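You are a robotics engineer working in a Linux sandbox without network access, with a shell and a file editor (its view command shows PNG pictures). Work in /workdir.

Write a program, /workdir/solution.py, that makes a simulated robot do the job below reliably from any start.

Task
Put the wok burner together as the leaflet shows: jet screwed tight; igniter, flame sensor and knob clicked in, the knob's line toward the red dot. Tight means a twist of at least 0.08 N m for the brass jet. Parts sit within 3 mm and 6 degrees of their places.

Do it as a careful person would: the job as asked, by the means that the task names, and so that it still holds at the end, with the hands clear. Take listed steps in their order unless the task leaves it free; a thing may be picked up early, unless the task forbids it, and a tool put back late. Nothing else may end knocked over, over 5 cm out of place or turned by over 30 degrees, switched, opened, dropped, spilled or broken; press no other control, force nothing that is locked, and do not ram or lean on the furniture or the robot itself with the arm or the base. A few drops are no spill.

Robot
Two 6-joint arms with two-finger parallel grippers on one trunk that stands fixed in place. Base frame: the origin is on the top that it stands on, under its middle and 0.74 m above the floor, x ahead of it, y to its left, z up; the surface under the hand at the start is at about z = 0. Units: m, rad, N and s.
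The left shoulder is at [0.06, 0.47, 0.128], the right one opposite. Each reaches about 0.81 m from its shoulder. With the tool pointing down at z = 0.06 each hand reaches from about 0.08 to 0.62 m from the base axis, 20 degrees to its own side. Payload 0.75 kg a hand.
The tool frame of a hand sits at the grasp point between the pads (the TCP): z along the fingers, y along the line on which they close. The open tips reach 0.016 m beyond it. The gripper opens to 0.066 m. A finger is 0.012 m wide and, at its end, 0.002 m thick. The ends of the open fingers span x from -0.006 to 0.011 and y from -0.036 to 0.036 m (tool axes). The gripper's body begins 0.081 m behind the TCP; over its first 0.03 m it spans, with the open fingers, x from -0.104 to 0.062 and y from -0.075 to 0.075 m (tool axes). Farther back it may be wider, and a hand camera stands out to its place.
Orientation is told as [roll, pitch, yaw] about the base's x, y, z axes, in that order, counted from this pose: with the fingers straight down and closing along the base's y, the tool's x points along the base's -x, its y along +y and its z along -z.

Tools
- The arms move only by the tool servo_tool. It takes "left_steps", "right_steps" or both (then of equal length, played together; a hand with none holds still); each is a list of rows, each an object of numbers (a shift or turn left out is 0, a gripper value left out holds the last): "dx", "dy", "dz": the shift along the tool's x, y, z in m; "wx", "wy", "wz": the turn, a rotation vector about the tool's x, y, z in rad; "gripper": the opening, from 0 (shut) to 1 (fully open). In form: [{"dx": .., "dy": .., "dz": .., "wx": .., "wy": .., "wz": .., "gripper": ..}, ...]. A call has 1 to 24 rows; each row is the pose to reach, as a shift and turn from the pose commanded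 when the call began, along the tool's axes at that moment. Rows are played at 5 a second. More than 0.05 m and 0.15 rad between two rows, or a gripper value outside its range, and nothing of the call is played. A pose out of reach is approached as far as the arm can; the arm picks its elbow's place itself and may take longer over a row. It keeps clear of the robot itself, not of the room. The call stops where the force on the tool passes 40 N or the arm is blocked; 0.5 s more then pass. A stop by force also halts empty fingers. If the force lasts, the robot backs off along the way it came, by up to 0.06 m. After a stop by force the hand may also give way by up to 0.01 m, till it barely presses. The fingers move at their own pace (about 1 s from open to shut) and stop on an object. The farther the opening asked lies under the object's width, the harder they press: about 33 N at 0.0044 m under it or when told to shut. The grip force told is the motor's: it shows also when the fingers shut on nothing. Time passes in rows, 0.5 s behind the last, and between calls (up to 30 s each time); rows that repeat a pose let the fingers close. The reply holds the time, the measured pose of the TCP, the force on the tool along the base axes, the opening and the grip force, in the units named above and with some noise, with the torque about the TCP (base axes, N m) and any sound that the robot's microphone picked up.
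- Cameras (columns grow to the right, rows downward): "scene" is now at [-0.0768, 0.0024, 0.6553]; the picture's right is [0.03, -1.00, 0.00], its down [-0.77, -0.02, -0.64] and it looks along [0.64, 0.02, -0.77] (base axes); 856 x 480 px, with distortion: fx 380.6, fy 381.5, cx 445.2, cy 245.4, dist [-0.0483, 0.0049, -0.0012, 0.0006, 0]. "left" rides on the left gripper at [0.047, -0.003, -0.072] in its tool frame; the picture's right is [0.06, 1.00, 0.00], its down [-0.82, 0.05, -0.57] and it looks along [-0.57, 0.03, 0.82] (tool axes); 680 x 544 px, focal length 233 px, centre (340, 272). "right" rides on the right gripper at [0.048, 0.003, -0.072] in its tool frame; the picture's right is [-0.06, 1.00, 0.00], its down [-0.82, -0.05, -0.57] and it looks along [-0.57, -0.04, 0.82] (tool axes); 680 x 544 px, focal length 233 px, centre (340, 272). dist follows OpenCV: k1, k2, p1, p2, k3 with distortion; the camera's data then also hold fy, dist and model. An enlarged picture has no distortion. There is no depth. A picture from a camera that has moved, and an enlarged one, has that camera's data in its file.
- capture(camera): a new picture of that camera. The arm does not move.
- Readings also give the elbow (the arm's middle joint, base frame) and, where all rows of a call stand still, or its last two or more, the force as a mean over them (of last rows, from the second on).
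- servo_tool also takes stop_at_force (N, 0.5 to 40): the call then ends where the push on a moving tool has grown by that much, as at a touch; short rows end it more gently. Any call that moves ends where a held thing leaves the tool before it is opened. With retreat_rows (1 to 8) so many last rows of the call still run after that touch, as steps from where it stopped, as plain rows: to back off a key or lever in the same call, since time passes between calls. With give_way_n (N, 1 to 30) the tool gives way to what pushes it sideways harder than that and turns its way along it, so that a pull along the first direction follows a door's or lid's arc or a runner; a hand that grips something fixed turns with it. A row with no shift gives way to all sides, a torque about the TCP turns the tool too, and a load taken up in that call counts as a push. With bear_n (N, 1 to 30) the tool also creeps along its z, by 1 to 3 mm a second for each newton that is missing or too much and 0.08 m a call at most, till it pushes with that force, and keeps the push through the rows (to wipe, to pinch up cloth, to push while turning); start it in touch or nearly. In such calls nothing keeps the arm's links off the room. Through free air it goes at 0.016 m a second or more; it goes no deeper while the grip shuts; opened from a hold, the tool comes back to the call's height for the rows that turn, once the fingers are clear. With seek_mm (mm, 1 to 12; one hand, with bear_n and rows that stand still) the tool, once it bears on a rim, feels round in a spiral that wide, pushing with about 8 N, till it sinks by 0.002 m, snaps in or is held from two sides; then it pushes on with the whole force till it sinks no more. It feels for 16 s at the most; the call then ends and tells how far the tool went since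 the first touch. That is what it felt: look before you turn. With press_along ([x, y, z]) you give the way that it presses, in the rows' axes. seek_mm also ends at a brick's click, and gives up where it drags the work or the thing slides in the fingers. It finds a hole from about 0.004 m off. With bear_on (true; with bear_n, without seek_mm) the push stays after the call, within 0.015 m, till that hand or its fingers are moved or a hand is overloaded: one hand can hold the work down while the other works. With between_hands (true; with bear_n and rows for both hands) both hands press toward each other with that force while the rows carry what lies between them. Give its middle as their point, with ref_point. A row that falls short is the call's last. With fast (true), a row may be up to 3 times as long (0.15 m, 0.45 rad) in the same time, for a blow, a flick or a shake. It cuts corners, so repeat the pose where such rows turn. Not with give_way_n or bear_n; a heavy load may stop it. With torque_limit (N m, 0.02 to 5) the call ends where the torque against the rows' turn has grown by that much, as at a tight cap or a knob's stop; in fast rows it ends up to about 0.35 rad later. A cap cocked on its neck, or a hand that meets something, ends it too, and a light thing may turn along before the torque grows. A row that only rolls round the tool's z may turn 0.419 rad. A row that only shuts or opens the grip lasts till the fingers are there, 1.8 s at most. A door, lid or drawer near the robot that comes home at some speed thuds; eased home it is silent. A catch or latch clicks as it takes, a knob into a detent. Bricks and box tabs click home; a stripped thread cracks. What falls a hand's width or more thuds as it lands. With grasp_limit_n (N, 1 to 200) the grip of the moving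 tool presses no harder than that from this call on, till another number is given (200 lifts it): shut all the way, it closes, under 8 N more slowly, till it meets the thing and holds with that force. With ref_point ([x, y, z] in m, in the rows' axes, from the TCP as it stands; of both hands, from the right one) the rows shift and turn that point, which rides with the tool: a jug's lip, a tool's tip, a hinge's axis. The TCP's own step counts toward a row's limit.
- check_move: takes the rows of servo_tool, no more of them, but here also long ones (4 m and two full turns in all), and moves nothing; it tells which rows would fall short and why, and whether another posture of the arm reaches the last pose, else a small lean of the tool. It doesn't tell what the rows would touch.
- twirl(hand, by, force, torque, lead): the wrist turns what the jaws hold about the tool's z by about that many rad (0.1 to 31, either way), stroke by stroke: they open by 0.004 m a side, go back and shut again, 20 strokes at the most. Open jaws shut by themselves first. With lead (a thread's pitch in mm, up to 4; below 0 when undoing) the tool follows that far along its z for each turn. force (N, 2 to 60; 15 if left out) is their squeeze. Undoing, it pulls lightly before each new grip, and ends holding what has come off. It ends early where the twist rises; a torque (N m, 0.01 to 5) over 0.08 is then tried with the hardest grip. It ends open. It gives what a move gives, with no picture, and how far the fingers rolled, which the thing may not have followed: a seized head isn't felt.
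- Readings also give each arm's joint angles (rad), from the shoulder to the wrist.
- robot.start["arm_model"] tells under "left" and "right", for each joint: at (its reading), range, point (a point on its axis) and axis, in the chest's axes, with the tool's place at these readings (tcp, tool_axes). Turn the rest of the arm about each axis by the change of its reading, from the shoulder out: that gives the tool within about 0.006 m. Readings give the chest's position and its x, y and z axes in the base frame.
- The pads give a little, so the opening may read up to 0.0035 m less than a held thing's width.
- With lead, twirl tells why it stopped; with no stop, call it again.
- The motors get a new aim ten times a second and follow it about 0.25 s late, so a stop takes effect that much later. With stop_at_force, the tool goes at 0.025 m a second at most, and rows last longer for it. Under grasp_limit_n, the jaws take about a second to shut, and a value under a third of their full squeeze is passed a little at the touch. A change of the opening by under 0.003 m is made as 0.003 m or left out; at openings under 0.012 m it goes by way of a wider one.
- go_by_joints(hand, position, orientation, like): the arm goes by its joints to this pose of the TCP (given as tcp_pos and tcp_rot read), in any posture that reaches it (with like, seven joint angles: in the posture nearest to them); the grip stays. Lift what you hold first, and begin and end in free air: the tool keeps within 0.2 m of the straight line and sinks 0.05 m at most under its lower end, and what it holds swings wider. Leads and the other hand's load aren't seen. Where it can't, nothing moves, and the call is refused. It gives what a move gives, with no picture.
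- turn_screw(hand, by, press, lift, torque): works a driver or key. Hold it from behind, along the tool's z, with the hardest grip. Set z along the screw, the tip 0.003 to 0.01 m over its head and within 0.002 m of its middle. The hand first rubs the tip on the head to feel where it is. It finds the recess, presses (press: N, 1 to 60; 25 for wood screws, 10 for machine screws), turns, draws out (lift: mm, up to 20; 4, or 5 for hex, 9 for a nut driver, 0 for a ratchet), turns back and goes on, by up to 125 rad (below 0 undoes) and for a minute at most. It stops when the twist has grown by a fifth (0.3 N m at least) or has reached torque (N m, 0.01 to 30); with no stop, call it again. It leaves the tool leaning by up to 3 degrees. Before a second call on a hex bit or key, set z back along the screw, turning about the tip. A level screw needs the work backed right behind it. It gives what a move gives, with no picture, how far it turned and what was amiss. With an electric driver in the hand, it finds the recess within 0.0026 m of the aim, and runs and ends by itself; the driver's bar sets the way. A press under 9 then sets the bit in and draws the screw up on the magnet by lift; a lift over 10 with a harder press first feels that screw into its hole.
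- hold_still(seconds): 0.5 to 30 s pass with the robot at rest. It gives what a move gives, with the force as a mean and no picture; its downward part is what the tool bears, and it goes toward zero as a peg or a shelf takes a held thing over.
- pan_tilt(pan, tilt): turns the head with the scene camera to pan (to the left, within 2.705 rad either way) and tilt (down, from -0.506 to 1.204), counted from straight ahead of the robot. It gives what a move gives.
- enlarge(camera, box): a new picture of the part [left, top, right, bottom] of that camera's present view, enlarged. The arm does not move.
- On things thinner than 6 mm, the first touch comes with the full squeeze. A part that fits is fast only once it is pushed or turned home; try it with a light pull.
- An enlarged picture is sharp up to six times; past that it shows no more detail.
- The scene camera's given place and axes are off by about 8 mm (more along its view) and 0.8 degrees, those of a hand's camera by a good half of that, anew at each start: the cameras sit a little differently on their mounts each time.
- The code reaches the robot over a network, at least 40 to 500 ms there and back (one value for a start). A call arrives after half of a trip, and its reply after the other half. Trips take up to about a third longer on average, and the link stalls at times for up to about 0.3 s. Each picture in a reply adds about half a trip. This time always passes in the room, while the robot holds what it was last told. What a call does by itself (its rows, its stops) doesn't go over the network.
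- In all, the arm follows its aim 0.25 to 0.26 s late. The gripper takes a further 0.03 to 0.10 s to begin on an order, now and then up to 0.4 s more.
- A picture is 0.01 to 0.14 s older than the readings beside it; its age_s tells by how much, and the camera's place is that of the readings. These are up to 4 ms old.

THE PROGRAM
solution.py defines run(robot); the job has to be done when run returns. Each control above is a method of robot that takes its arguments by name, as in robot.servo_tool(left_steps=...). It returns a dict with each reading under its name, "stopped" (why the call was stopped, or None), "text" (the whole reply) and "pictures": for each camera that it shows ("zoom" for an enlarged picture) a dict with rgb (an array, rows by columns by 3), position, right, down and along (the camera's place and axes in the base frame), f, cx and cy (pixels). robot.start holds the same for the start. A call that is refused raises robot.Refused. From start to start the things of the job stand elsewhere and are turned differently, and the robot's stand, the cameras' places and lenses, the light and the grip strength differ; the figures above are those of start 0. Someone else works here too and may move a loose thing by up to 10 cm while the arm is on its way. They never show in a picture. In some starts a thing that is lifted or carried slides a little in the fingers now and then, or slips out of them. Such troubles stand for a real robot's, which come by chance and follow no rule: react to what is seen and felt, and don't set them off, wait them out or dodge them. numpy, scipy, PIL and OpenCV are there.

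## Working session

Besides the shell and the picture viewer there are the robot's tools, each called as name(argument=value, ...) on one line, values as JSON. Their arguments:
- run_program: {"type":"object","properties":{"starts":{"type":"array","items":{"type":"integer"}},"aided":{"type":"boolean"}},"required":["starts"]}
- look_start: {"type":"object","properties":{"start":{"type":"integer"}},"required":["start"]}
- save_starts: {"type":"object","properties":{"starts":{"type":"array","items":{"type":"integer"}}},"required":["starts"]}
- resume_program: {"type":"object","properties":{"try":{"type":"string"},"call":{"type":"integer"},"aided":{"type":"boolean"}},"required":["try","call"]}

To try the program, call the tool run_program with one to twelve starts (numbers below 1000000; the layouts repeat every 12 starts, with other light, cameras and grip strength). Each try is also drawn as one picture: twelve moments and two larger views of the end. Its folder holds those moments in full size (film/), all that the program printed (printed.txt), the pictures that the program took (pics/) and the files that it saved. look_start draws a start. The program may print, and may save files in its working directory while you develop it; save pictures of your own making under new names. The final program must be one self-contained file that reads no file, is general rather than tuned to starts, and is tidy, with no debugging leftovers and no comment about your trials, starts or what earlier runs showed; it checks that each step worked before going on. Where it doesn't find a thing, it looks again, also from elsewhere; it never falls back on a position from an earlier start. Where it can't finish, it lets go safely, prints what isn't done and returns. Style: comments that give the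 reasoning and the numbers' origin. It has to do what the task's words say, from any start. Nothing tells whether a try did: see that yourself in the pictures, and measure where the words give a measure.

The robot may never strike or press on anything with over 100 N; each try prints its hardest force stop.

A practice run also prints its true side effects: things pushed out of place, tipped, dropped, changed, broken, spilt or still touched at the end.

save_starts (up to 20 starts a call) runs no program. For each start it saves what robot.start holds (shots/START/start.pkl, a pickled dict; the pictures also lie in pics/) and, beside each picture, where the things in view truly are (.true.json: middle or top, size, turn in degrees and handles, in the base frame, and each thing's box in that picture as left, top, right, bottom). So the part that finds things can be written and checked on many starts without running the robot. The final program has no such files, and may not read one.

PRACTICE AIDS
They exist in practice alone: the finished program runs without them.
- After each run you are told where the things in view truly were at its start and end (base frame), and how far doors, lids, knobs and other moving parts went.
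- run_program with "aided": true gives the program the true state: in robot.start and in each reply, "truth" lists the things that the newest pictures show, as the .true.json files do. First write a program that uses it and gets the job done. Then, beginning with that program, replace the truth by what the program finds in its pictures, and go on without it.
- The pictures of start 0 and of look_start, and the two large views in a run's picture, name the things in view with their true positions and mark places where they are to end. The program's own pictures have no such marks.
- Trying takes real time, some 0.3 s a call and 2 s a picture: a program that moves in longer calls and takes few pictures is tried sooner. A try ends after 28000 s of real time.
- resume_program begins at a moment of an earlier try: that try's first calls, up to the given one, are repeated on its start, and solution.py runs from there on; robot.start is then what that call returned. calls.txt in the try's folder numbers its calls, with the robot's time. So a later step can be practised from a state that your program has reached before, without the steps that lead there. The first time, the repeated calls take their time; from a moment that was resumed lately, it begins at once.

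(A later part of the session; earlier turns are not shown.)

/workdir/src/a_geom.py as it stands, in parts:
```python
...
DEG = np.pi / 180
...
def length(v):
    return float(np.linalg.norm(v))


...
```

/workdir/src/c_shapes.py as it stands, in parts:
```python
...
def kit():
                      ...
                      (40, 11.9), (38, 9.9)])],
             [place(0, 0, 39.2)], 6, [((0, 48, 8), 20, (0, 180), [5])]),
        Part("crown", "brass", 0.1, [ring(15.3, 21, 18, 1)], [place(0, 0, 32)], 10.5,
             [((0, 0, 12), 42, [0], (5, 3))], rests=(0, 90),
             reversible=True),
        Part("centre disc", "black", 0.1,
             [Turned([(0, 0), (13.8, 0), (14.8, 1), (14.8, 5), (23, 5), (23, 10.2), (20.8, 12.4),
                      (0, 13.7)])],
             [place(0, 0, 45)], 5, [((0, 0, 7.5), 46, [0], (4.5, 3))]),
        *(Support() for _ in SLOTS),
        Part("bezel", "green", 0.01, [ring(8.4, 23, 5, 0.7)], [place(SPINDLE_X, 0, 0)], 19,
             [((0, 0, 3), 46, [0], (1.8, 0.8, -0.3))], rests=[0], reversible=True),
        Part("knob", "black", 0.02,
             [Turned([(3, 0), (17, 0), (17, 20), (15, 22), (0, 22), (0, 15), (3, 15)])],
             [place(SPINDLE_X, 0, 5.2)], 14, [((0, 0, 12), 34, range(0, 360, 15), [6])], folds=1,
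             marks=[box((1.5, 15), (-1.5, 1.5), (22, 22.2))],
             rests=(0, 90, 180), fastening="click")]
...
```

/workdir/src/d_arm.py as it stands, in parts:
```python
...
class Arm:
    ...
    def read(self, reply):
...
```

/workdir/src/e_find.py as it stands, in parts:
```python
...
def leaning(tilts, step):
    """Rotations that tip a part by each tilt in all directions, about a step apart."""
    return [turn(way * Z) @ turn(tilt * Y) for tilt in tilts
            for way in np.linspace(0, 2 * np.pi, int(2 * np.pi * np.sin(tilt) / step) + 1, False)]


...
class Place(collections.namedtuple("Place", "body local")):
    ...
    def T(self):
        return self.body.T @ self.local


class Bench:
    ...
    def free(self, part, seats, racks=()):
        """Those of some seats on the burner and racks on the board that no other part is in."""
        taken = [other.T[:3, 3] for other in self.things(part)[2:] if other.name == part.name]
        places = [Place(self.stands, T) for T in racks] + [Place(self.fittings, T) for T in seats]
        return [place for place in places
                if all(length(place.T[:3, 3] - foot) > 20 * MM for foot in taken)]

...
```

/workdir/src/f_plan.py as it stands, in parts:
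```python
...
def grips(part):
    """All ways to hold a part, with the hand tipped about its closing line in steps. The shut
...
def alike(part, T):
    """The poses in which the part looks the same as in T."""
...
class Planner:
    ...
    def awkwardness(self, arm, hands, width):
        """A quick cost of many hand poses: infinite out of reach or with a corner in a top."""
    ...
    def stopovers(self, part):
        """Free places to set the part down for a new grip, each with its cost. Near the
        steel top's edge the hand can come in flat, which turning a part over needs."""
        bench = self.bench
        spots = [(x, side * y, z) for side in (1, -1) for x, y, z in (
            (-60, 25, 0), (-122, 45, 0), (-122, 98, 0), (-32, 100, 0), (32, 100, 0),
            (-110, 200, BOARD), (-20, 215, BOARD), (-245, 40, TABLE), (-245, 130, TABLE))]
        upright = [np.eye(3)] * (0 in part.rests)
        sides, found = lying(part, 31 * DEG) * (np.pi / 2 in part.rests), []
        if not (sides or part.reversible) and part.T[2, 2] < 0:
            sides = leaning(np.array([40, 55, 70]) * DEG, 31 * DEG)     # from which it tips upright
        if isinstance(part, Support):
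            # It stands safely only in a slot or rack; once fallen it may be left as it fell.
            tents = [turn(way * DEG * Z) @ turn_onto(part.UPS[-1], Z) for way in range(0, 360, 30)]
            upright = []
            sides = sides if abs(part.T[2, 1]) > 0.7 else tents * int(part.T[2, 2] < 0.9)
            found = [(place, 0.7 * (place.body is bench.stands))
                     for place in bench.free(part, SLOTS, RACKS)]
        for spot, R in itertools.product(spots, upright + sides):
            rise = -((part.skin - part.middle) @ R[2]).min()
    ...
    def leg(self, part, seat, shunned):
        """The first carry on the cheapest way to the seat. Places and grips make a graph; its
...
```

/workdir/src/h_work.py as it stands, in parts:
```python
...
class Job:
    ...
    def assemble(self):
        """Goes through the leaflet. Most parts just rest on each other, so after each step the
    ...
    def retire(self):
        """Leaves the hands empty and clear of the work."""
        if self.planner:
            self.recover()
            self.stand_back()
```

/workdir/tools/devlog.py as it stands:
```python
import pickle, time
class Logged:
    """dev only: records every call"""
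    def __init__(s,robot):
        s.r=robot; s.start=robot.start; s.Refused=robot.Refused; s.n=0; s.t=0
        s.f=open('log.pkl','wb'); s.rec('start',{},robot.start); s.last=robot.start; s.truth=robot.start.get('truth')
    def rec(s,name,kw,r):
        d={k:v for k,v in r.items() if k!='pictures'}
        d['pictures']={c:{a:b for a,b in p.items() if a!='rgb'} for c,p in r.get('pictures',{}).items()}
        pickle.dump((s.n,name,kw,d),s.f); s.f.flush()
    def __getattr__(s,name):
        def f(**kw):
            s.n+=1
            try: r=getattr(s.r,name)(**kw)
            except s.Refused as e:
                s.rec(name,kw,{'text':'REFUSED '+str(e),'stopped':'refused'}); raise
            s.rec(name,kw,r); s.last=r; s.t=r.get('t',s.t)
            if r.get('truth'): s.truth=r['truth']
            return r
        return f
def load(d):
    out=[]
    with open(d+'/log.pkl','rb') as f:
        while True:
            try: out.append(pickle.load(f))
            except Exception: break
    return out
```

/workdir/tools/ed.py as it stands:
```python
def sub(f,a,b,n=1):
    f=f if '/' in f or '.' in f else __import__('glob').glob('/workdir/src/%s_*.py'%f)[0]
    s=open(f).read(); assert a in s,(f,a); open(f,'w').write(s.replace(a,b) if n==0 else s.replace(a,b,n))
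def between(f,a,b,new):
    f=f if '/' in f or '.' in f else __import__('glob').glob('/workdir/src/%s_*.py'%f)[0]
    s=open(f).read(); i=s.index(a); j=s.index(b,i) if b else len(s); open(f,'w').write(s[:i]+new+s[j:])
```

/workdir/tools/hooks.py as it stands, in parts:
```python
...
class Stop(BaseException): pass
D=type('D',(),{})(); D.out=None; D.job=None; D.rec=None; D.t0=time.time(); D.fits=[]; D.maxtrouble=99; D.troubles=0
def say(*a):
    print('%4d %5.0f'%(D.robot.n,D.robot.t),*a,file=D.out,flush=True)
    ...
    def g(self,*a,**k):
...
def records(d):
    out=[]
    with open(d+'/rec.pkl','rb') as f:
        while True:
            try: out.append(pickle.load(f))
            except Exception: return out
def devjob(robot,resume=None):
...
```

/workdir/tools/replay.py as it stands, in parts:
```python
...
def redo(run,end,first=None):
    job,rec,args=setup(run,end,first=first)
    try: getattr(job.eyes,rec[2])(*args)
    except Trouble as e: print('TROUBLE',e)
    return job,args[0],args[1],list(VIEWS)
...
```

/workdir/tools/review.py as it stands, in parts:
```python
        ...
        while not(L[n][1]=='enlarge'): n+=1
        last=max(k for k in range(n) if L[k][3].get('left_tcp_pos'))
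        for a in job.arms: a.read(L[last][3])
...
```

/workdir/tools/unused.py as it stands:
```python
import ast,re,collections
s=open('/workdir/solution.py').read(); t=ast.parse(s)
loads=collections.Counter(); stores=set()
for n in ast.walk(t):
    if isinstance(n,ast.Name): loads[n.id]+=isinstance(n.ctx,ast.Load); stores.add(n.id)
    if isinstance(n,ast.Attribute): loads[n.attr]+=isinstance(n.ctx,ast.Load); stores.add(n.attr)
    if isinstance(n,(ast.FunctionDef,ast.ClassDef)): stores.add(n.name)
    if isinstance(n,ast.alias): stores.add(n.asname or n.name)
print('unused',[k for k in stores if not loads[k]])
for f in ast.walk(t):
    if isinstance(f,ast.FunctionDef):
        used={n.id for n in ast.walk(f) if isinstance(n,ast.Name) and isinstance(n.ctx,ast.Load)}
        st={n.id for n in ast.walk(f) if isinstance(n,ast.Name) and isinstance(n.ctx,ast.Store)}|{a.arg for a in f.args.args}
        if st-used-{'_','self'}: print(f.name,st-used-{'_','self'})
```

```bash
cd /workdir && cat > tools/t_flip.py <<'EOF'
__name__='x'; exec(open('/workdir/tools/replay.py').read())
for run,n in (('048_start1200',777),('048_start1202',895)):
    job,arm,p,_=redo(run,n); b=job.bench; P=job.planner
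    print(p.T.round(3), len(grips(p)), sorted({round(np.degrees(np.arctan2(g.G[0,2],-g.G[2,2]))) for g in grips(p)}))
    so=P.stopovers(p); print(len(so), collections.Counter(round(s.T[2,2],2) for s,_ in so))
    G=np.array([g.G for g in grips(p)]); tilt=np.degrees(np.arctan2(G[:,0,2],-G[:,2,2])).round()
    def ok(T): return sorted(set(tilt[np.any([np.isfinite(P.awkwardness(a,alike(p,T)[:,None]@G,.046)).any(0) for a in job.arms],0)].tolist()))
    print('start',ok(p.T)); print('seat',ok(b.free(p,p.seats)[0].T))
    for c in (.77,.57,.34): print(c,sorted(set(sum((ok(s.T) for s,_ in so if round(s.T[2,2],2)==c),[]))))
    try: P.leg(p,b.free(p,p.seats)[0],[])
    except Trouble as e: print(e)
EOF
python tools/t_flip.py
```

```text
 777     0    seen_at right [ 0.   0.   2.4  0.   0.  -0. ] left [-0.3 -0.1  1.4 -0.   0.   0. ]
 777     0 inspect right centre disc at [  47.6 -151.4  -31.6] tilt 178.8 yaw 154.4 ERR [ 1.1  0.3 -0.4] tilt 179/180 0.63/276 0.69/236 0.72/292 (0.2s) 
[[-0.88  0.47 -0.01  0.39]
 [ 0.47  0.88  0.02 -0.11]
 [ 0.02  0.01 -1.    0.01]
 [ 0.    0.    0.    1.  ]] 96 [-180, -172, -165, -158, -150, -142, -135, -128, -120, -112, -105, -98, -90, -82, -75, -68, -60, -53, -45, -38, -30, -23, -15, -7, 0, 7, 15, 23, 30, 38, 45, 53, 60, 68, 75, 82, 90, 98, 105, 112, 120, 128, 135, 142, 150, 158, 165, 172]
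360 Counter({np.float64(0.34): 132, np.float64(0.57): 120, np.float64(0.77): 96, np.float64(1.0): 12})
start [-180.0, -172.0, -165.0, -158.0, 158.0, 165.0, 172.0]
seat [-75.0, -68.0, -60.0, -53.0, -45.0, -38.0, -30.0, -23.0, -15.0, -7.0, 0.0, 7.0, 15.0, 23.0, 30.0, 38.0, 45.0, 53.0, 60.0, 68.0, 75.0]
0.77 [-112.0, -105.0, -98.0, -90.0, -82.0, -75.0, -68.0, -60.0, -53.0, -45.0, -38.0, -30.0, -23.0, -15.0, -7.0, 0.0, 7.0, 15.0, 23.0, 30.0, 38.0, 45.0, 53.0, 60.0, 68.0, 75.0, 82.0, 90.0, 98.0, 105.0, 112.0]
0.57 [-128.0, -120.0, -112.0, -105.0, -98.0, -90.0, -82.0, -75.0, -68.0, -60.0, -53.0, -45.0, -38.0, -30.0, -23.0, -15.0, -7.0, 0.0, 7.0, 15.0, 23.0, 30.0, 38.0, 45.0, 53.0, 60.0, 68.0, 75.0, 82.0, 90.0, 98.0, 105.0, 112.0, 120.0, 128.0]
0.34 [-142.0, -135.0, -128.0, -120.0, -112.0, -105.0, -98.0, -90.0, -82.0, -75.0, -68.0, -60.0, -53.0, -45.0, -38.0, -30.0, -23.0, -15.0, -7.0, 0.0, 7.0, 15.0, 23.0, 30.0, 38.0, 45.0, 53.0, 60.0, 68.0, 75.0, 82.0, 90.0, 98.0, 105.0, 112.0, 120.0, 128.0, 135.0, 142.0]
 777     0 leg centre disc  (3.5s)  !!no hand can bring the centre disc to its place
no hand can bring the centre disc to its place
 895     0    seen_at right [ 0.   0.  -1.5 -0.   0.   0. ] left [ 0.1  0.  -0.9 -0.  -0.   0. ]
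 895     0 inspect right centre disc at [  -6.8 -230.5  -31.5] tilt 179.0 yaw -4.2 ERR [ 3.1 -0.2  0.7] tilt 179/180 0.43/283 0.37/283 0.69/363 (0.2s) 
[[ 1.   -0.04 -0.02  0.37]
 [-0.04 -1.    0.   -0.14]
 [-0.02 -0.   -1.    0.02]
 [ 0.    0.    0.    1.  ]] 96 [-180, -172, -165, -158, -150, -142, -135, -128, -120, -112, -105, -98, -90, -82, -75, -68, -60, -53, -45, -38, -30, -23, -15, -7, 0, 7, 15, 23, 30, 38, 45, 53, 60, 68, 75, 82, 90, 98, 105, 112, 120, 128, 135, 142, 150, 158, 165, 172]
360 Counter({np.float64(0.34): 132, np.float64(0.57): 120, np.float64(0.77): 96, np.float64(1.0): 12})
start [-180.0, -172.0, -165.0, -158.0, 158.0, 165.0, 172.0]
seat [-75.0, -68.0, -60.0, -53.0, -45.0, -38.0, -30.0, -23.0, -15.0, -7.0, 0.0, 7.0, 15.0, 23.0, 30.0, 38.0, 45.0, 53.0, 60.0, 68.0, 75.0]
0.77 [-112.0, -105.0, -98.0, -90.0, -82.0, -75.0, -68.0, -60.0, -53.0, -45.0, -38.0, -30.0, -23.0, -15.0, -7.0, 0.0, 7.0, 15.0, 23.0, 30.0, 38.0, 45.0, 53.0, 60.0, 68.0, 75.0, 82.0, 90.0, 98.0, 105.0, 112.0]
0.57 [-128.0, -120.0, -112.0, -105.0, -98.0, -90.0, -82.0, -75.0, -68.0, -60.0, -53.0, -45.0, -38.0, -30.0, -23.0, -15.0, -7.0, 0.0, 7.0, 15.0, 23.0, 30.0, 38.0, 45.0, 53.0, 60.0, 68.0, 75.0, 82.0, 90.0, 98.0, 105.0, 112.0, 120.0, 128.0]
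0.34 [-142.0, -135.0, -128.0, -120.0, -112.0, -105.0, -98.0, -90.0, -82.0, -75.0, -68.0, -60.0, -53.0, -45.0, -38.0, -30.0, -23.0, -15.0, -7.0, 0.0, 7.0, 15.0, 23.0, 30.0, 38.0, 45.0, 53.0, 60.0, 68.0, 75.0, 82.0, 90.0, 98.0, 105.0, 112.0, 120.0, 128.0, 135.0, 142.0]
 895     0 leg centre disc  (3.4s)  !!no hand can bring the centre disc to its place
no hand can bring the centre disc to its place
```

```bash
cd /workdir && python - <<'EOF'
exec(open('tools/ed.py').read())
sub('c','46, [0], (4.5, 3))','46, [0], (4.5, 3, 0.7))')
EOF
python tools/t_flip.py | grep "leg\|start\|no hand"; cat tools/sol_drop.py; cat tools/sol_dev.py; sed -n 80,140p tools/hooks.py
```

```text
start [-180.0, -172.0, -165.0, -158.0, -150.0, -142.0, -135.0, -128.0, -120.0, 135.0, 142.0, 150.0, 158.0, 165.0, 172.0]
 777     0 leg centre disc  (5.4s)  !!no hand can bring the centre disc to its place
no hand can bring the centre disc to its place
start [-180.0, -172.0, -165.0, -158.0, -150.0, -142.0, -135.0, -128.0, 135.0, 142.0, 150.0, 158.0, 165.0, 172.0]
 895     0 leg centre disc right lean 44 -> [-127.  -95.   20.] lean 65 room [12. 12.]  (6.7s) 
exec(open('/workdir/tools/dev.py').read()); exec(open('/workdir/tools/hooks.py').read())
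DROP=['tube','head','ring','crown','disc']; UPTO=9
def run(robot):
    job=devjob(robot); D.maxtrouble=50; rng=np.random.default_rng(int(abs(D.robot.start['pictures']['scene']['rgb'].astype(int).sum())))
    put=Job.put; dropped=collections.Counter(); D.limit=3000
    def dropping(self,part,leg):
        n=dropped[part]; dropped[part]+=1
        if (not DROP or any(w in part.name for w in DROP)) and n==0:
            arm=leg.arm; path=list(self.planner.route(arm,self.hand_over(leg,self.bench.rim(part,leg.goal.T)+ABOVE),arm.gap)); far=rng.uniform(30,190)*MM
            k=next((i for i,q in enumerate(path) if length((arm.pose_at(q)-arm.pose)[:2,3])>far),len(path)-2); k=max(k,1)
            arm.follow(path[:k]); arm.part_with(); g=arm.gap
            arm.follow([arm.q,arm.near(shifted(arm.pose,3*MM*Z))],min(g+8*MM,OPEN),0)
            raise Trouble('DROPPED slipped the '+part.name)
        return put(self,part,leg)
    Job.put=dropping; inst=Job.install
    def install(self,part):
        if self.bench.parts.index(part)>=UPTO: raise Stop()
        inst(self,part)
    Job.install=install
    try: job.work()
    except (Stop,Lost) as e: say('END',e)
    D.maxtrouble=999; job.retire()
exec(open('/workdir/tools/dev.py').read()); exec(open('/workdir/tools/hooks.py').read())
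def run(robot):
    job=devjob(robot); D.maxtrouble=25
    try: job.work()
    except (Stop,Lost) as e: say('END',e)
hook(Job,'travel',lambda j,r,a,T,*x:'%s miss %s'%(a.name,tw(twist_between(T,a.pose)).round(1)))
hook(Arm,'roll',lambda a,r,*x:'%s q6 %.2f tq %s gf %s %s %s'%(r,a.q[5],a.reply[a.name+'_torque'],a.reply[a.name+'_gripper_force'],rel(pose(a.roll_axis())),extra(a)))
hook(Job,'take',lambda j,r,p,*x:p.name,True)
hook(Job,'install',lambda j,r,p,*x:'======== %s %s wall %.0f'%(p.name,'DONE' if p.seat is not None else 'FAILED',time.time()-D.t0),True)
_rec=Job.recover
def _recover(self,*a):
    if sys.exc_info()[0]: D.troubles+=1; say('RECOVER',traceback.format_exc(limit=0).strip())
    if D.troubles>D.maxtrouble: raise Stop()
    _rec(self,*a)
Job.recover=_recover
def records(d):
    out=[]
    with open(d+'/rec.pkl','rb') as f:
        while True:
            try: out.append(pickle.load(f))
            except Exception: return out
def devjob(robot,resume=None):
    D.robot=robot=Logged(robot); D.out=open('out.txt','w'); D.rec=open('rec.pkl','wb'); D.t0=time.time()
    if resume:
        d='/workdir/runs/'+resume[0]; robot.start=dict(load(d)[0][3],pictures={c:pic(d+'/pics/000_%s.png'%c) for c in('scene','left','right')})
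    B=[t for t in robot.start.get('truth',[]) if 'base' in t['name']]
    D.base=np.array(B[0]['centre'])+.0125*heading((B[0]['yaw']+90)*DEG)+[0,0,.013] if B else None
    D.job=job=Job(robot)
    if resume: restore(job,[r for r in records(d) if r[0]==resume[1]][-1][4])
    return job
_dl=Eyes.review
def _review(self):
    n0=len(D.fits); s=[p for p in self.bench.parts if p.seat is not None]; _dl(self); f=D.fits[n0+1:]
    say('review',['UNSEATED '+p.name for p in s if p.seat is None],' '.join('%.2f/%d'%x for x in f))
Eyes.review=_review
```

```bash
cd /workdir && python - <<'EOF'
exec(open('tools/ed.py').read())
sub('f','''            sides = leaning(np.array([40, 55, 70]) * DEG, 31 * DEG)     # from which it tips upright
''','''            # Upside down, it may be moved as it is, or be set on edge so that it tips upright.
            sides = leaning(np.array([180, 70, 55, 40]) * DEG, 31 * DEG)
''')
EOF
python tools/t_flip.py | grep "leg\|no hand"
sed -i "s/^DROP=.*/DROP=['disc']; UPTO=9/" tools/sol_drop.py; ls runs/048_start1200; grep -n "DROPPED" runs/048_start1200/out.txt runs/048_start1202/out.txt runs/048_start1216/out.txt | grep disc; grep -n "========" runs/048_start1200/out.txt runs/048_start1202/out.txt runs/048_start1216/out.txt | grep "crown\|disc"
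```

```text
 777     0 leg centre disc right lean 7 -> [-122.  -45.   14.] lean 8 room [12. 12.]  (11.8s) 
 895     0 leg centre disc right lean 44 -> [-127.  -95.   20.] lean 65 room [12. 12.]  (7.2s) 
calls.txt
film
film.png
log.pkl
out.txt
pics
printed.txt
rec.pkl
solution.py
runs/048_start1200/out.txt:546: 764  1053 RECOVER <run_path>.Trouble: DROPPED slipped the centre disc
runs/048_start1202/out.txt:617: 825   927 RECOVER <run_path>.Trouble: DROPPED slipped the centre disc
runs/048_start1216/out.txt:549: 716   902 RECOVER <run_path>.Trouble: DROPPED slipped the centre disc
runs/048_start1200/out.txt:530: 744  1015 install ======== crown DONE wall 1315 0.67/1692 0.84/679 0.63/901 0.64/2922 0.68/1819 0.85/876 (10.1s) 
runs/048_start1200/out.txt:602: 848  1162 install ======== centre disc DONE wall 1488 0.66/1805 0.61/470 0.65/934 0.71/2373 0.68/1801 0.70/739 (16.5s) 
runs/048_start1202/out.txt:601: 806   904 install ======== crown DONE wall 1320 0.71/1722 0.85/670 0.74/1238 0.72/2311 0.72/1830 0.82/881 (22.5s) 
runs/048_start1202/out.txt:738: 971  1102 install ======== centre disc DONE wall 1560 0.45/430 0.45/432 0.74/1368 0.68/2292 0.77/1810 0.69/544 (25.8s) 
runs/048_start1216/out.txt:533: 697   876 install ======== crown DONE wall 1312 0.70/1708 0.82/677 0.73/1367 0.72/2374 0.70/1840 0.80/889 (8.4s) 
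runs/048_start1216/out.txt:600: 777   962 install ======== centre disc DONE wall 1420 0.70/1855 0.58/544 0.74/1745 0.74/2429 0.70/1816 0.66/862 (9.9s) 
```

```bash
cd /workdir && python - <<'EOF'
__name__='x'; exec(open('/workdir/tools/replay.py').read())
for run,n in (('048_start1200',764),('048_start1202',825),('048_start1216',716)):
    print([(r[0],r[1],r[2]) for r in records('runs/'+run) if n<=r[0]<n+80])
EOF
cat > tools/sol_res.py <<'EOF'
exec(open('/workdir/tools/dev.py').read()); exec(open('/workdir/tools/hooks.py').read())
RES=[('048_start1200',776),('048_start1202',894),('048_start1216',728)]; UPTO=9
def run(robot):
    here=np.r_[robot.start['left_tcp_pos'],robot.start['right_tcp_pos']]
    res=min(RES,key=lambda r:length(here-np.r_[(L:=load('/workdir/runs/'+r[0])[r[1]][3])['left_tcp_pos'],L['right_tcp_pos']]))
    job=devjob(robot,res); D.maxtrouble=25; inst=Job.install
    def install(self,part):
        if self.bench.parts.index(part)>=UPTO: raise Stop()
        inst(self,part)
    Job.install=install
    try: job.assemble()
    except (Stop,Lost) as e: say('END',e)
    D.maxtrouble=999; job.retire()
EOF
```

```text
[(776, 777, 'inspect'), (779, 780, 'inspect'), (775, 783, 'take'), (786, 790, 'measure'), (802, 806, 'measure'), (818, 822, 'measure'), (824, 828, 'measure'), (836, 840, 'measure')]
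[(837, 838, 'inspect'), (836, 838, 'take'), (849, 850, 'inspect'), (851, 852, 'inspect'), (850, 852, 'take'), (863, 864, 'inspect'), (866, 867, 'inspect'), (864, 867, 'take'), (878, 879, 'inspect'), (880, 881, 'inspect'), (879, 881, 'take'), (892, 893, 'inspect'), (894, 895, 'inspect'), (893, 895, 'take')]
[(727, 727, 'take'), (734, 735, 'inspect'), (736, 737, 'inspect'), (739, 740, 'inspect'), (735, 743, 'take'), (745, 749, 'measure'), (757, 761, 'measure'), (765, 769, 'measure'), (773, 777, 'measure')]
```

```bash
cd /workdir && sed -i "s/^RES=.*/RES=[('048_start1200',776),('048_start1202',837),('048_start1216',734)]; UPTO=9/" tools/sol_res.py && cp tools/sol_res.py solution.py
```

```text
(no output)
```

resume_program(try="048_start1202", call=837, aided=true)

```text
start 1202: the program ran to its end; ended at 1047 s after 88 calls; force stops 0; side effects: none; picture: runs/049_start1202/film.png
truly, at the start (base frame, m): grey mixing tube middle [0.267, 0.302, 0.018], turned 159.0 degrees; grey burner head middle [0.425, 0.302, 0.016], turned -89.0 degrees; large brass flame ring middle [0.489, 0.467, 0.011], turned -153.0 degrees; black cover ring middle [0.266, 0.454, 0.011], turned -52.0 degrees; small brass crown middle [0.329, -0.115, 0.014], turned -89.0 degrees; black centre disc middle [0.348, -0.189, 0.011], turned -51.0 degrees; black pan support arm middle [0.459, -0.102, 0.044], turned 1.0 degrees; black pan support arm middle [0.46, -0.162, 0.044], turned 1.0 degrees; black pan support arm middle [0.462, -0.222, 0.044], turned 1.0 degrees; black pan support arm middle [0.463, -0.282, 0.044], turned 1.0 degrees; green bezel middle [0.338, -0.29, 0.015], turned -89.0 degrees; brass jet middle [0.155, -0.137, 0.001], turned 17.0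 degrees; white igniter middle [0.17, -0.135, -0.001], turned 0.0 degrees; copper flame sensor middle [0.175, -0.347, -0.001], turned 48.0 degrees; black control knob middle [0.206, -0.276, 0.016], turned 116.0 degrees; steel burner base middle [0.36, 0.086, 0.037], turned -89.0 degrees
truly, at the end (base frame, m): grey mixing tube middle [0.372, 0.086, 0.063], turned -156.0 degrees; grey burner head middle [0.372, 0.086, 0.08], turned -89.0 degrees; large brass flame ring middle [0.372, 0.085, 0.088], turned -57.0 degrees; black cover ring middle [0.372, 0.086, 0.095], turned -77.0 degrees; small brass crown middle [0.373, 0.086, 0.091], turned 160.0 degrees; black centre disc middle [0.373, 0.086, 0.1], turned 135.0 degrees; black pan support arm middle [0.459, -0.102, 0.044], turned 1.0 degrees; black pan support arm middle [0.46, -0.162, 0.044], turned 1.0 degrees; black pan support arm middle [0.462, -0.222, 0.044], turned 1.0 degrees; black pan support arm middle [0.463, -0.282, 0.044], turned 1.0 degrees; green bezel middle [0.338, -0.29, 0.015], turned -89.0 degrees; white igniter middle [0.371, 0.155, 0.072], turned -107.0 degrees; copper flame sensor middle [0.374, 0.017, 0.072], turned -96.0 degrees; black control knob middle [0.206, -0.276, 0.016], turned 116.0 degrees
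the centre disc is not to be seen at the right hand; trying again
```

resume_program(try="048_start1200", call=776, aided=true)

```text
start 1200: the program ran to its end; ended at 1327 s after 154 calls; force stops 0; side effects: none; picture: runs/050_start1200/film.png
truly, at the start (base frame, m): grey mixing tube middle [0.274, 0.262, 0.016], turned -40.0 degrees; grey burner head middle [0.428, 0.256, 0.015], turned -93.0 degrees; large brass flame ring middle [0.423, 0.433, 0.01], turned 141.0 degrees; black cover ring middle [0.249, 0.425, 0.009], turned 109.0 degrees; small brass crown middle [0.303, -0.154, 0.012], turned -93.0 degrees; black centre disc middle [0.299, -0.239, 0.01], turned -93.0 degrees; black pan support arm middle [0.433, -0.15, 0.042], turned -3.0 degrees; black pan support arm middle [0.431, -0.21, 0.042], turned -3.0 degrees; black pan support arm middle [0.428, -0.27, 0.042], turned -3.0 degrees; black pan support arm middle [0.425, -0.33, 0.042], turned -3.0 degrees; green bezel middle [0.3, -0.329, 0.014], turned -93.0 degrees; brass jet middle [0.201, -0.178, 0.012], turned -89.0 degrees; white igniter middle [0.247, -0.155, 0.009], turned -96.0 degrees; copper flame sensor middle [0.18, -0.39, 0.001], turned -96.0 degrees; black control knob middle [0.135, -0.27, 0.002], turned 133.0 degrees; steel burner base middle [0.347, 0.044, 0.035], turned -93.0 degrees
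truly, at the end (base frame, m): grey mixing tube middle [0.36, 0.044, 0.061], turned 1.0 degrees; grey burner head middle [0.36, 0.044, 0.079], turned 147.0 degrees; large brass flame ring middle [0.36, 0.044, 0.087], turned 140.0 degrees; black cover ring middle [0.36, 0.044, 0.093], turned 118.0 degrees; small brass crown middle [0.36, 0.043, 0.089], turned 94.0 degrees; black centre disc middle [0.36, 0.043, 0.099], turned 151.0 degrees; black pan support arm middle [0.433, -0.15, 0.042], turned -3.0 degrees; black pan support arm middle [0.431, -0.21, 0.042], turned -3.0 degrees; black pan support arm middle [0.428, -0.27, 0.042], turned -3.0 degrees; black pan support arm middle [0.425, -0.33, 0.042], turned -3.0 degrees; green bezel middle [0.3, -0.329, 0.014], turned -93.0 degrees; white igniter middle [0.363, 0.113, 0.071], turned -83.0 degrees; copper flame sensor middle [0.357, -0.025, 0.071], turned 62.0 degrees; black control knob middle [0.135, -0.27, 0.002], turned 133.0 degrees
the centre disc is not to be seen at the left hand; trying again
```

resume_program(try="048_start1216", call=734, aided=true)

```text
start 1216: the program ran to its end; ended at 1043 s after 87 calls; force stops 0; side effects: ring tube was dropped, not set down; ring flame was dropped, not set down; ring crown was dropped, not set down; picture: runs/051_start1216/film.png
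truly, at the start (base frame, m): grey mixing tube middle [0.252, 0.313, 0.016], turned 97.0 degrees; grey burner head middle [0.473, 0.225, 0.015], turned -97.0 degrees; large brass flame ring middle [0.59, 0.39, 0.008], turned 46.0 degrees; black cover ring middle [0.355, 0.432, 0.009], turned -103.0 degrees; small brass crown middle [0.3, -0.42, 0.007], turned 40.0 degrees; black centre disc middle [0.309, -0.259, 0.01], turned -97.0 degrees; black pan support arm middle [0.449, -0.18, 0.042], turned -7.0 degrees; black pan support arm middle [0.442, -0.24, 0.042], turned -7.0 degrees; black pan support arm middle [0.435, -0.299, 0.042], turned -7.0 degrees; black pan support arm middle [0.428, -0.359, 0.042], turned -7.0 degrees; green bezel middle [0.303, -0.349, 0.014], turned -97.0 degrees; brass jet middle [0.264, -0.214, 0.012], turned -154.0 degrees; white igniter middle [0.208, -0.139, 0.009], turned -3.0 degrees; copper flame sensor middle [0.186, -0.249, 0.009], turned 55.0 degrees; black control knob middle [0.139, -0.349, 0.002], turned 35.0 degrees; steel burner base middle [0.377, 0.02, 0.035], turned -97.0 degrees
truly, at the end (base frame, m): grey mixing tube middle [0.39, 0.018, 0.061], turned 110.0 degrees; grey burner head middle [0.39, 0.017, 0.079], turned 143.0 degrees; large brass flame ring middle [0.39, 0.018, 0.087], turned 66.0 degrees; black cover ring middle [0.391, 0.018, 0.093], turned -116.0 degrees; small brass crown middle [0.39, 0.018, 0.089], turned 19.0 degrees; black centre disc middle [0.39, 0.017, 0.098], turned -51.0 degrees; black pan support arm middle [0.449, -0.18, 0.042], turned -7.0 degrees; black pan support arm middle [0.442, -0.24, 0.042], turned -7.0 degrees; black pan support arm middle [0.435, -0.299, 0.042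], turned -7.0 degrees; black pan support arm middle [0.428, -0.359, 0.042], turned -7.0 degrees; green bezel middle [0.303, -0.349, 0.014], turned -97.0 degrees; white igniter middle [0.398, 0.086, 0.071], turned -95.0 degrees; copper flame sensor middle [0.382, -0.051, 0.071], turned -93.0 degrees; black control knob middle [0.139, -0.349, 0.002], turned 35.0 degrees
the centre disc is not to be seen at the right hand; trying again
```

```bash
cd /workdir && grep -n "balance" src/*.py && grep -n "180, 70" src/f_plan.py && cat tools/build.sh && tools/build.sh && awk 'length>100' solution.py | head; python tools/unused.py; cp solution.py bak/solution_052.py; rm -rf bak/src_052; cp -r src bak/src_052; cp tools/sol_dev.py solution.py
```

```text
src/g_see.py:46:            self.balance(self.lens, self.head_view(around(seen[:3, 3], 0.2)))
src/g_see.py:53:    def balance(self, lens, view):
src/h_work.py:67:                self.eyes.balance(arm.lens, view)
111:            sides = leaning(np.array([180, 70, 55, 40]) * DEG, 31 * DEG)
#!/bin/bash
cd /workdir; python3 - <<'P'
import glob
parts=[open('src/_head.txt').read().strip()+'\n'+open('src/a_geom.py').read().strip()]+[open(f).read().strip() for f in sorted(glob.glob('src/[b-z]_*.py'))]
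open('solution.py','w').write('\n\n\n'.join(parts)+'\n')
P
unused ['_', 'run']
```

run_program(starts=[2447,1216,2423,206,215,2531,2495,1209], aided=true)

```text
start 2447: the program ran to its end; ended at 976 s after 893 calls; force stops 0; side effects: none; picture: runs/052_start2447/film.png
truly, at the start (base frame, m): grey mixing tube middle [0.268, 0.142, 0.016], turned -45.0 degrees; grey burner head middle [0.389, 0.184, 0.015], turned -165.0 degrees; large brass flame ring middle [0.417, 0.337, 0.01], turned 180.0 degrees; black cover ring middle [0.265, 0.359, 0.009], turned 96.0 degrees; small brass crown middle [0.326, -0.237, 0.012], turned -86.0 degrees; black centre disc middle [0.561, -0.435, 0.001], turned 59.0 degrees; black pan support arm middle [0.455, -0.218, 0.042], turned 4.0 degrees; black pan support arm middle [0.459, -0.278, 0.042], turned 4.0 degrees; black pan support arm middle [0.463, -0.338, 0.042], turned 4.0 degrees; black pan support arm middle [0.467, -0.398, 0.042], turned 4.0 degrees; green bezel middle [0.343, -0.411, 0.014], turned -86.0 degrees; brass jet middle [0.205, -0.309, 0.012], turned 73.0 degrees; white igniter middle [0.212, -0.233, 0.009], turned -43.0 degrees; copper flame sensor middle [0.154, -0.372, -0.003], turned -178.0 degrees; black control knob middle [0.232, -0.47, 0.014], turned -76.0 degrees; steel burner base middle [0.346, -0.035, 0.035], turned -86.0 degrees
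truly, at the end (base frame, m): grey mixing tube middle [0.358, -0.035, 0.061], turned 19.0 degrees; grey burner head middle [0.358, -0.036, 0.079], turned -86.0 degrees; large brass flame ring middle [0.358, -0.036, 0.087], turned -167.0 degrees; black cover ring middle [0.358, -0.036, 0.093], turned 114.0 degrees; small brass crown middle [0.359, -0.036, 0.089], turned 21.0 degrees; black centre disc middle [0.359, -0.036, 0.099], turned 89.0 degrees; black pan support arm middle [0.304, -0.097, 0.087], turned -132.0 degrees; black pan support arm middle [0.421, -0.09, 0.087], turned -41.0 degrees; black pan support arm middle [0.413, 0.028, 0.087], turned 49.0 degrees; black pan support arm middle [0.296, 0.02, 0.087], turned 139.0 degrees; green bezel middle [0.244, -0.042, 0.051], turned -67.0 degrees; white igniter middle [0.354, 0.034, 0.071], turned -66.0 degrees; copper flame sensor middle [0.363, -0.104, 0.071], turned -91.0 degrees; black control knob middle [0.244, -0.043, 0.065], turned -85.0 degrees

start 1216: the program ran to its end; ended at 1250 s after 1099 calls; force stops 0; side effects: none; picture: runs/052_start1216/film.png
truly, at the start (base frame, m): grey mixing tube middle [0.252, 0.313, 0.016], turned 97.0 degrees; grey burner head middle [0.473, 0.225, 0.015], turned -97.0 degrees; large brass flame ring middle [0.59, 0.39, 0.008], turned 46.0 degrees; black cover ring middle [0.355, 0.432, 0.009], turned -103.0 degrees; small brass crown middle [0.3, -0.42, 0.007], turned 40.0 degrees; black centre disc middle [0.309, -0.259, 0.01], turned -97.0 degrees; black pan support arm middle [0.449, -0.18, 0.042], turned -7.0 degrees; black pan support arm middle [0.442, -0.24, 0.042], turned -7.0 degrees; black pan support arm middle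 [0.435, -0.299, 0.042], turned -7.0 degrees; black pan support arm middle [0.428, -0.359, 0.042], turned -7.0 degrees; green bezel middle [0.303, -0.349, 0.014], turned -97.0 degrees; brass jet middle [0.264, -0.214, 0.012], turned -154.0 degrees; white igniter middle [0.208, -0.139, 0.009], turned -3.0 degrees; copper flame sensor middle [0.186, -0.249, 0.009], turned 55.0 degrees; black control knob middle [0.139, -0.349, 0.002], turned 35.0 degrees; steel burner base middle [0.377, 0.02, 0.035], turned -97.0 degrees
truly, at the end (base frame, m): grey mixing tube middle [0.39, 0.019, 0.061], turned 55.0 degrees; grey burner head middle [0.39, 0.019, 0.079], turned -96.0 degrees; large brass flame ring middle [0.39, 0.019, 0.087], turned -34.0 degrees; black cover ring middle [0.391, 0.018, 0.093], turned 141.0 degrees; small brass crown middle [0.39, 0.019, 0.089], turned 162.0 degrees; black centre disc middle [0.39, 0.019, 0.098], turned 109.0 degrees; black pan support arm middle [0.324, -0.033, 0.087], turned -142.0 degrees; black pan support arm middle [0.441, -0.047, 0.087], turned -52.0 degrees; black pan support arm middle [0.454, 0.07, 0.087], turned 37.0 degrees; black pan support arm middle [0.338, 0.084, 0.087], turned 129.0 degrees; green bezel middle [0.276, 0.032, 0.051], turned 52.0 degrees; white igniter middle [0.398, 0.087, 0.071], turned -106.0 degrees; copper flame sensor middle [0.381, -0.05, 0.071], turned -88.0 degrees; black control knob middle [0.275, 0.032, 0.065], turned -97.0 degrees
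the centre disc is not where it was seen; trying again

start 2423: the program ran to its end; ended at 1322 s after 1071 calls; force stops 0; side effects: none; picture: runs/052_start2423/film.png
truly, at the start (base frame, m): grey mixing tube middle [0.268, 0.142, 0.015], turned -45.0 degrees; grey burner head middle [0.389, 0.184, 0.014], turned -165.0 degrees; large brass flame ring middle [0.417, 0.337, 0.009], turned 180.0 degrees; black cover ring middle [0.265, 0.359, 0.008], turned 96.0 degrees; small brass crown middle [0.326, -0.237, 0.011], turned -86.0 degrees; black centre disc middle [0.561, -0.435, -0.001], turned 59.0 degrees; black pan support arm middle [0.455, -0.218, 0.041], turned 4.0 degrees; black pan support arm middle [0.459, -0.278, 0.041], turned 4.0 degrees; black pan support arm middle [0.463, -0.338, 0.041], turned 4.0 degrees; black pan support arm middle [0.467, -0.398, 0.041], turned 4.0 degrees; green bezel middle [0.343, -0.411, 0.013], turned -86.0 degrees; brass jet middle [0.205, -0.309, 0.011], turned 73.0 degrees; white igniter middle [0.212, -0.233, 0.008], turned -43.0 degrees; copper flame sensor middle [0.154, -0.372, -0.004], turned -178.0 degrees; black control knob middle [0.232, -0.47, 0.013], turned -76.0 degrees; steel burner base middle [0.346, -0.035, 0.034], turned -86.0 degrees
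truly, at the end (base frame, m): grey mixing tube middle [0.359, -0.035, 0.06], turned 29.0 degrees; grey burner head middle [0.359, -0.035, 0.078], turned -85.0 degrees; large brass flame ring middle [0.359, -0.034, 0.086], turned -147.0 degrees; black cover ring middle [0.358, -0.034, 0.092], turned 129.0 degrees; small brass crown middle [0.359, -0.034, 0.088], turned -59.0 degrees; black centre disc middle [0.359, -0.034, 0.097], turned 91.0 degrees; black pan support arm middle [0.304, -0.097, 0.086], turned -131.0 degrees; black pan support arm middle [0.421, -0.089, 0.086], turned -41.0 degrees; black pan support arm middle [0.413, 0.029, 0.086], turned 49.0 degrees; black pan support arm middle [0.296, 0.02, 0.086], turned 139.0 degrees; green bezel middle [0.244, -0.042, 0.05], turned -57.0 degrees; brass jet middle [0.359, -0.034, 0.06], turned 2.0 degrees; white igniter middle [0.354, 0.035, 0.07], turned -90.0 degrees; copper flame sensor middle [0.363, -0.103, 0.07], turned -76.0 degrees; black control knob middle [0.244, -0.042, 0.064], turned -85.0 degrees
the igniter is not where it was seen; trying again
the right fingers do not get around the flame sensor; trying again

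start 206: the program ran to its end; ended at 1526 s after 1174 calls; force stops 0; side effects: none; picture: runs/052_start206/film.png
truly, at the start (base frame, m): grey mixing tube middle [0.267, 0.302, 0.025], turned 159.0 degrees; grey burner head middle [0.425, 0.302, 0.023], turned -89.0 degrees; large brass flame ring middle [0.489, 0.467, 0.018], turned -153.0 degrees; black cover ring middle [0.266, 0.454, 0.018], turned -52.0 degrees; small brass crown middle [0.329, -0.115, 0.021], turned -89.0 degrees; black centre disc middle [0.348, -0.189, 0.018], turned -51.0 degrees; black pan support arm middle [0.459, -0.102, 0.051], turned 1.0 degrees; black pan support arm middle [0.46, -0.162, 0.051], turned 1.0 degrees; black pan support arm middle [0.462, -0.222, 0.051], turned 1.0 degrees; black pan support arm middle [0.463, -0.282, 0.051], turned 1.0 degrees; green bezel middle [0.338, -0.29, 0.022], turned -89.0 degrees; brass jet middle [0.155, -0.137, 0.008], turned 17.0 degrees; white igniter middle [0.17, -0.135, 0.006], turned 0.0 degrees; copper flame sensor middle [0.175, -0.347, 0.006], turned 48.0 degrees; black control knob middle [0.206, -0.276, 0.023], turned 116.0 degrees; steel burner base middle [0.36, 0.086, 0.044], turned -89.0 degrees
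truly, at the end (base frame, m): grey mixing tube middle [0.372, 0.086, 0.07], turned 126.0 degrees; grey burner head middle [0.373, 0.086, 0.087], turned -88.0 degrees; large brass flame ring middle [0.373, 0.086, 0.095], turned 161.0 degrees; black cover ring middle [0.373, 0.086, 0.102], turned -111.0 degrees; small brass crown middle [0.373, 0.086, 0.098], turned 153.0 degrees; black centre disc middle [0.372, 0.087, 0.107], turned -78.0 degrees; black pan support arm middle [0.315, 0.026, 0.096], turned -134.0 degrees; black pan support arm middle [0.433, 0.028, 0.096], turned -44.0 degrees; black pan support arm middle [0.43, 0.146, 0.096], turned 46.0 degrees; black pan support arm middle [0.313, 0.144, 0.096], turned 137.0 degrees; green bezel middle [0.257, 0.084, 0.059], turned -30.0 degrees; white igniter middle [0.371, 0.155, 0.079], turned -139.0 degrees; copper flame sensor middle [0.374, 0.017, 0.079], turned -80.0 degrees; black control knob middle [0.258, 0.084, 0.073], turned -89.0 degrees
the pan support has slipped out of the right hand; trying again

start 215: the program ran to its end; ended at 1046 s after 887 calls; force stops 0; side effects: none; picture: runs/052_start215/film.png
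truly, at the start (base frame, m): grey mixing tube middle [0.268, 0.142, 0.017], turned -45.0 degrees; grey burner head middle [0.389, 0.184, 0.015], turned -165.0 degrees; large brass flame ring middle [0.417, 0.337, 0.01], turned 180.0 degrees; black cover ring middle [0.265, 0.359, 0.01], turned 96.0 degrees; small brass crown middle [0.326, -0.237, 0.013], turned -86.0 degrees; black centre disc middle [0.561, -0.435, 0.001], turned 59.0 degrees; black pan support arm middle [0.455, -0.218, 0.043], turned 4.0 degrees; black pan support arm middle [0.459, -0.278, 0.043], turned 4.0 degrees; black pan support arm middle [0.463, -0.338, 0.043], turned 4.0 degrees; black pan support arm middle [0.467, -0.398, 0.043], turned 4.0 degrees; green bezel middle [0.343, -0.411, 0.014], turned -86.0 degrees; brass jet middle [0.205, -0.309, 0.012], turned 73.0 degrees; white igniter middle [0.212, -0.233, 0.01], turned -43.0 degrees; copper flame sensor middle [0.154, -0.372, -0.002], turned -178.0 degrees; black control knob middle [0.232, -0.47, 0.015], turned -76.0 degrees; steel burner base middle [0.346, -0.035, 0.036], turned -86.0 degrees
truly, at the end (base frame, m): grey mixing tube middle [0.358, -0.036, 0.062], turned 108.0 degrees; grey burner head middle [0.358, -0.036, 0.079], turned 33.0 degrees; large brass flame ring middle [0.358, -0.036, 0.087], turned -8.0 degrees; black cover ring middle [0.358, -0.036, 0.094], turned -104.0 degrees; small brass crown middle [0.358, -0.036, 0.09], turned 33.0 degrees; black centre disc middle [0.358, -0.036, 0.099], turned 91.0 degrees; black pan support arm middle [0.304, -0.098, 0.087], turned -131.0 degrees; black pan support arm middle [0.42, -0.09, 0.088], turned -41.0 degrees; black pan support arm middle [0.413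, 0.027, 0.088], turned 49.0 degrees; black pan support arm middle [0.296, 0.019, 0.088], turned 139.0 degrees; green bezel middle [0.244, -0.043, 0.051], turned -56.0 degrees; brass jet middle [0.358, -0.036, 0.061], turned -179.0 degrees; white igniter middle [0.353, 0.033, 0.071], turned -66.0 degrees; copper flame sensor middle [0.362, -0.105, 0.071], turned -38.0 degrees; black control knob middle [0.243, -0.043, 0.065], turned -86.0 degrees

start 2531: the program ran to its end; ended at 977 s after 987 calls; force stops 0; side effects: none; picture: runs/052_start2531/film.png
truly, at the start (base frame, m): grey mixing tube middle [0.268, 0.142, 0.024], turned -45.0 degrees; grey burner head middle [0.389, 0.184, 0.023], turned -165.0 degrees; large brass flame ring middle [0.417, 0.337, 0.018], turned 180.0 degrees; black cover ring middle [0.265, 0.359, 0.017], turned 96.0 degrees; small brass crown middle [0.326, -0.237, 0.02], turned -86.0 degrees; black centre disc middle [0.561, -0.435, 0.008], turned 59.0 degrees; black pan support arm middle [0.455, -0.218, 0.05], turned 4.0 degrees; black pan support arm middle [0.459, -0.278, 0.05], turned 4.0 degrees; black pan support arm middle [0.463, -0.338, 0.05], turned 4.0 degrees; black pan support arm middle [0.467, -0.398, 0.05], turned 4.0 degrees; green bezel middle [0.343, -0.411, 0.022], turned -86.0 degrees; brass jet middle [0.205, -0.309, 0.02], turned 73.0 degrees; white igniter middle [0.212, -0.233, 0.017], turned -43.0 degrees; copper flame sensor middle [0.154, -0.372, 0.005], turned -178.0 degrees; black control knob middle [0.232, -0.47, 0.022], turned -76.0 degrees; steel burner base middle [0.346, -0.035, 0.043], turned -86.0 degrees
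truly, at the end (base frame, m): grey mixing tube middle [0.359, -0.034, 0.069], turned 25.0 degrees; grey burner head middle [0.36, -0.035, 0.087], turned -87.0 degrees; large brass flame ring middle [0.359, -0.034, 0.095], turned -154.0 degrees; black cover ring middle [0.359, -0.035, 0.101], turned 129.0 degrees; small brass crown middle [0.359, -0.035, 0.097], turned -51.0 degrees; black centre disc middle [0.359, -0.035, 0.106], turned 87.0 degrees; black pan support arm middle [0.304, -0.097, 0.095], turned -132.0 degrees; black pan support arm middle [0.421, -0.089, 0.095], turned -41.0 degrees; black pan support arm middle [0.413, 0.029, 0.095], turned 49.0 degrees; black pan support arm middle [0.296, 0.02, 0.095], turned 139.0 degrees; green bezel middle [0.244, -0.042, 0.059], turned -58.0 degrees; brass jet middle [0.359, -0.034, 0.069], turned 70.0 degrees; white igniter middle [0.354, 0.035, 0.079], turned -96.0 degrees; copper flame sensor middle [0.363, -0.103, 0.079], turned -24.0 degrees; black control knob middle [0.244, -0.042, 0.073], turned -87.0 degrees
the jet has slipped out of the right hand; trying again

start 2495: the program ran to its end; ended at 992 s after 884 calls; force stops 0; side effects: none; picture: runs/052_start2495/film.png
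truly, at the start (base frame, m): grey mixing tube middle [0.268, 0.142, 0.018], turned -45.0 degrees; grey burner head middle [0.389, 0.184, 0.016], turned -165.0 degrees; large brass flame ring middle [0.417, 0.337, 0.011], turned 180.0 degrees; black cover ring middle [0.265, 0.359, 0.011], turned 96.0 degrees; small brass crown middle [0.326, -0.237, 0.014], turned -86.0 degrees; black centre disc middle [0.561, -0.435, 0.002], turned 59.0 degrees; black pan support arm middle [0.455, -0.218, 0.044], turned 4.0 degrees; black pan support arm middle [0.459, -0.278, 0.044], turned 4.0 degrees; black pan support arm middle [0.463, -0.338, 0.044], turned 4.0 degrees; black pan support arm middle [0.467, -0.398, 0.044], turned 4.0 degrees; green bezel middle [0.343, -0.411, 0.015], turned -86.0 degrees; brass jet middle [0.205, -0.309, 0.013], turned 73.0 degrees; white igniter middle [0.212, -0.233, 0.011], turned -43.0 degrees; copper flame sensor middle [0.154, -0.372, -0.001], turned -178.0 degrees; black control knob middle [0.232, -0.47, 0.016], turned -76.0 degrees; steel burner base middle [0.346, -0.035, 0.037], turned -86.0 degrees
truly, at the end (base frame, m): grey mixing tube middle [0.359, -0.034, 0.063], turned 94.0 degrees; grey burner head middle [0.359, -0.035, 0.08], turned 33.0 degrees; large brass flame ring middle [0.36, -0.034, 0.088], turned -152.0 degrees; black cover ring middle [0.359, -0.035, 0.095], turned 123.0 degrees; small brass crown middle [0.359, -0.034, 0.091], turned 43.0 degrees; black centre disc middle [0.359, -0.034, 0.1], turned 90.0 degrees; black pan support arm middle [0.304, -0.097, 0.089], turned -132.0 degrees; black pan support arm middle [0.421, -0.089, 0.089], turned -41.0 degrees; black pan support arm middle [0.413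, 0.028, 0.089], turned 49.0 degrees; black pan support arm middle [0.296, 0.02, 0.089], turned 139.0 degrees; green bezel middle [0.244, -0.042, 0.052], turned -54.0 degrees; brass jet middle [0.359, -0.035, 0.062], turned -121.0 degrees; white igniter middle [0.354, 0.034, 0.072], turned -75.0 degrees; copper flame sensor middle [0.363, -0.103, 0.072], turned -118.0 degrees; black control knob middle [0.244, -0.042, 0.066], turned -86.0 degrees
the flame sensor is not where it was seen; trying again

start 1209: the program ran to its end; ended at 996 s after 929 calls; force stops 0; side effects: none; picture: runs/052_start1209/film.png
truly, at the start (base frame, m): grey mixing tube middle [0.245, 0.158, 0.02], turned -122.0 degrees; grey burner head middle [0.441, 0.2, 0.019], turned -86.0 degrees; large brass flame ring middle [0.512, 0.383, 0.013], turned -59.0 degrees; black cover ring middle [0.225, 0.392, 0.013], turned 140.0 degrees; small brass crown middle [0.597, -0.366, 0.011], turned -174.0 degrees; black centre disc middle [0.413, -0.281, 0.014], turned 68.0 degrees; black pan support arm middle [0.495, -0.203, 0.046], turned 4.0 degrees; black pan support arm middle [0.499, -0.262, 0.046], turned 4.0 degrees; black pan support arm middle [0.504, -0.322, 0.046], turned 4.0 degrees; black pan support arm middle [0.508, -0.382, 0.046], turned 4.0 degrees; green bezel middle [0.384, -0.396, 0.017], turned -86.0 degrees; brass jet middle [0.238, -0.226, 0.015], turned 97.0 degrees; white igniter middle [0.185, -0.2, 0.001], turned 27.0 degrees; copper flame sensor middle [0.2, -0.401, 0.001], turned -142.0 degrees; black control knob middle [0.278, -0.457, 0.018], turned -72.0 degrees; steel burner base middle [0.386, -0.02, 0.039], turned -86.0 degrees
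truly, at the end (base frame, m): grey mixing tube middle [0.399, -0.019, 0.065], turned -42.0 degrees; grey burner head middle [0.399, -0.019, 0.083], turned -86.0 degrees; large brass flame ring middle [0.399, -0.018, 0.09], turned -130.0 degrees; black cover ring middle [0.399, -0.019, 0.097], turned -160.0 degrees; small brass crown middle [0.399, -0.019, 0.093], turned -99.0 degrees; black centre disc middle [0.399, -0.018, 0.102], turned 86.0 degrees; black pan support arm middle [0.344, -0.082, 0.091], turned -131.0 degrees; black pan support arm middle [0.462, -0.073, 0.091], turned -41.0 degrees; black pan support arm middle [0.453, 0.044, 0.091], turned 49.0 degrees; black pan support arm middle [0.336, 0.036, 0.091], turned 139.0 degrees; green bezel middle [0.284, -0.027, 0.054], turned -129.0 degrees; white igniter middle [0.394, 0.05, 0.075], turned -70.0 degrees; copper flame sensor middle [0.404, -0.088, 0.075], turned -90.0 degrees; black control knob middle [0.284, -0.027, 0.069], turned -85.0 degrees
the bezel has slipped out of the right hand; trying again
```

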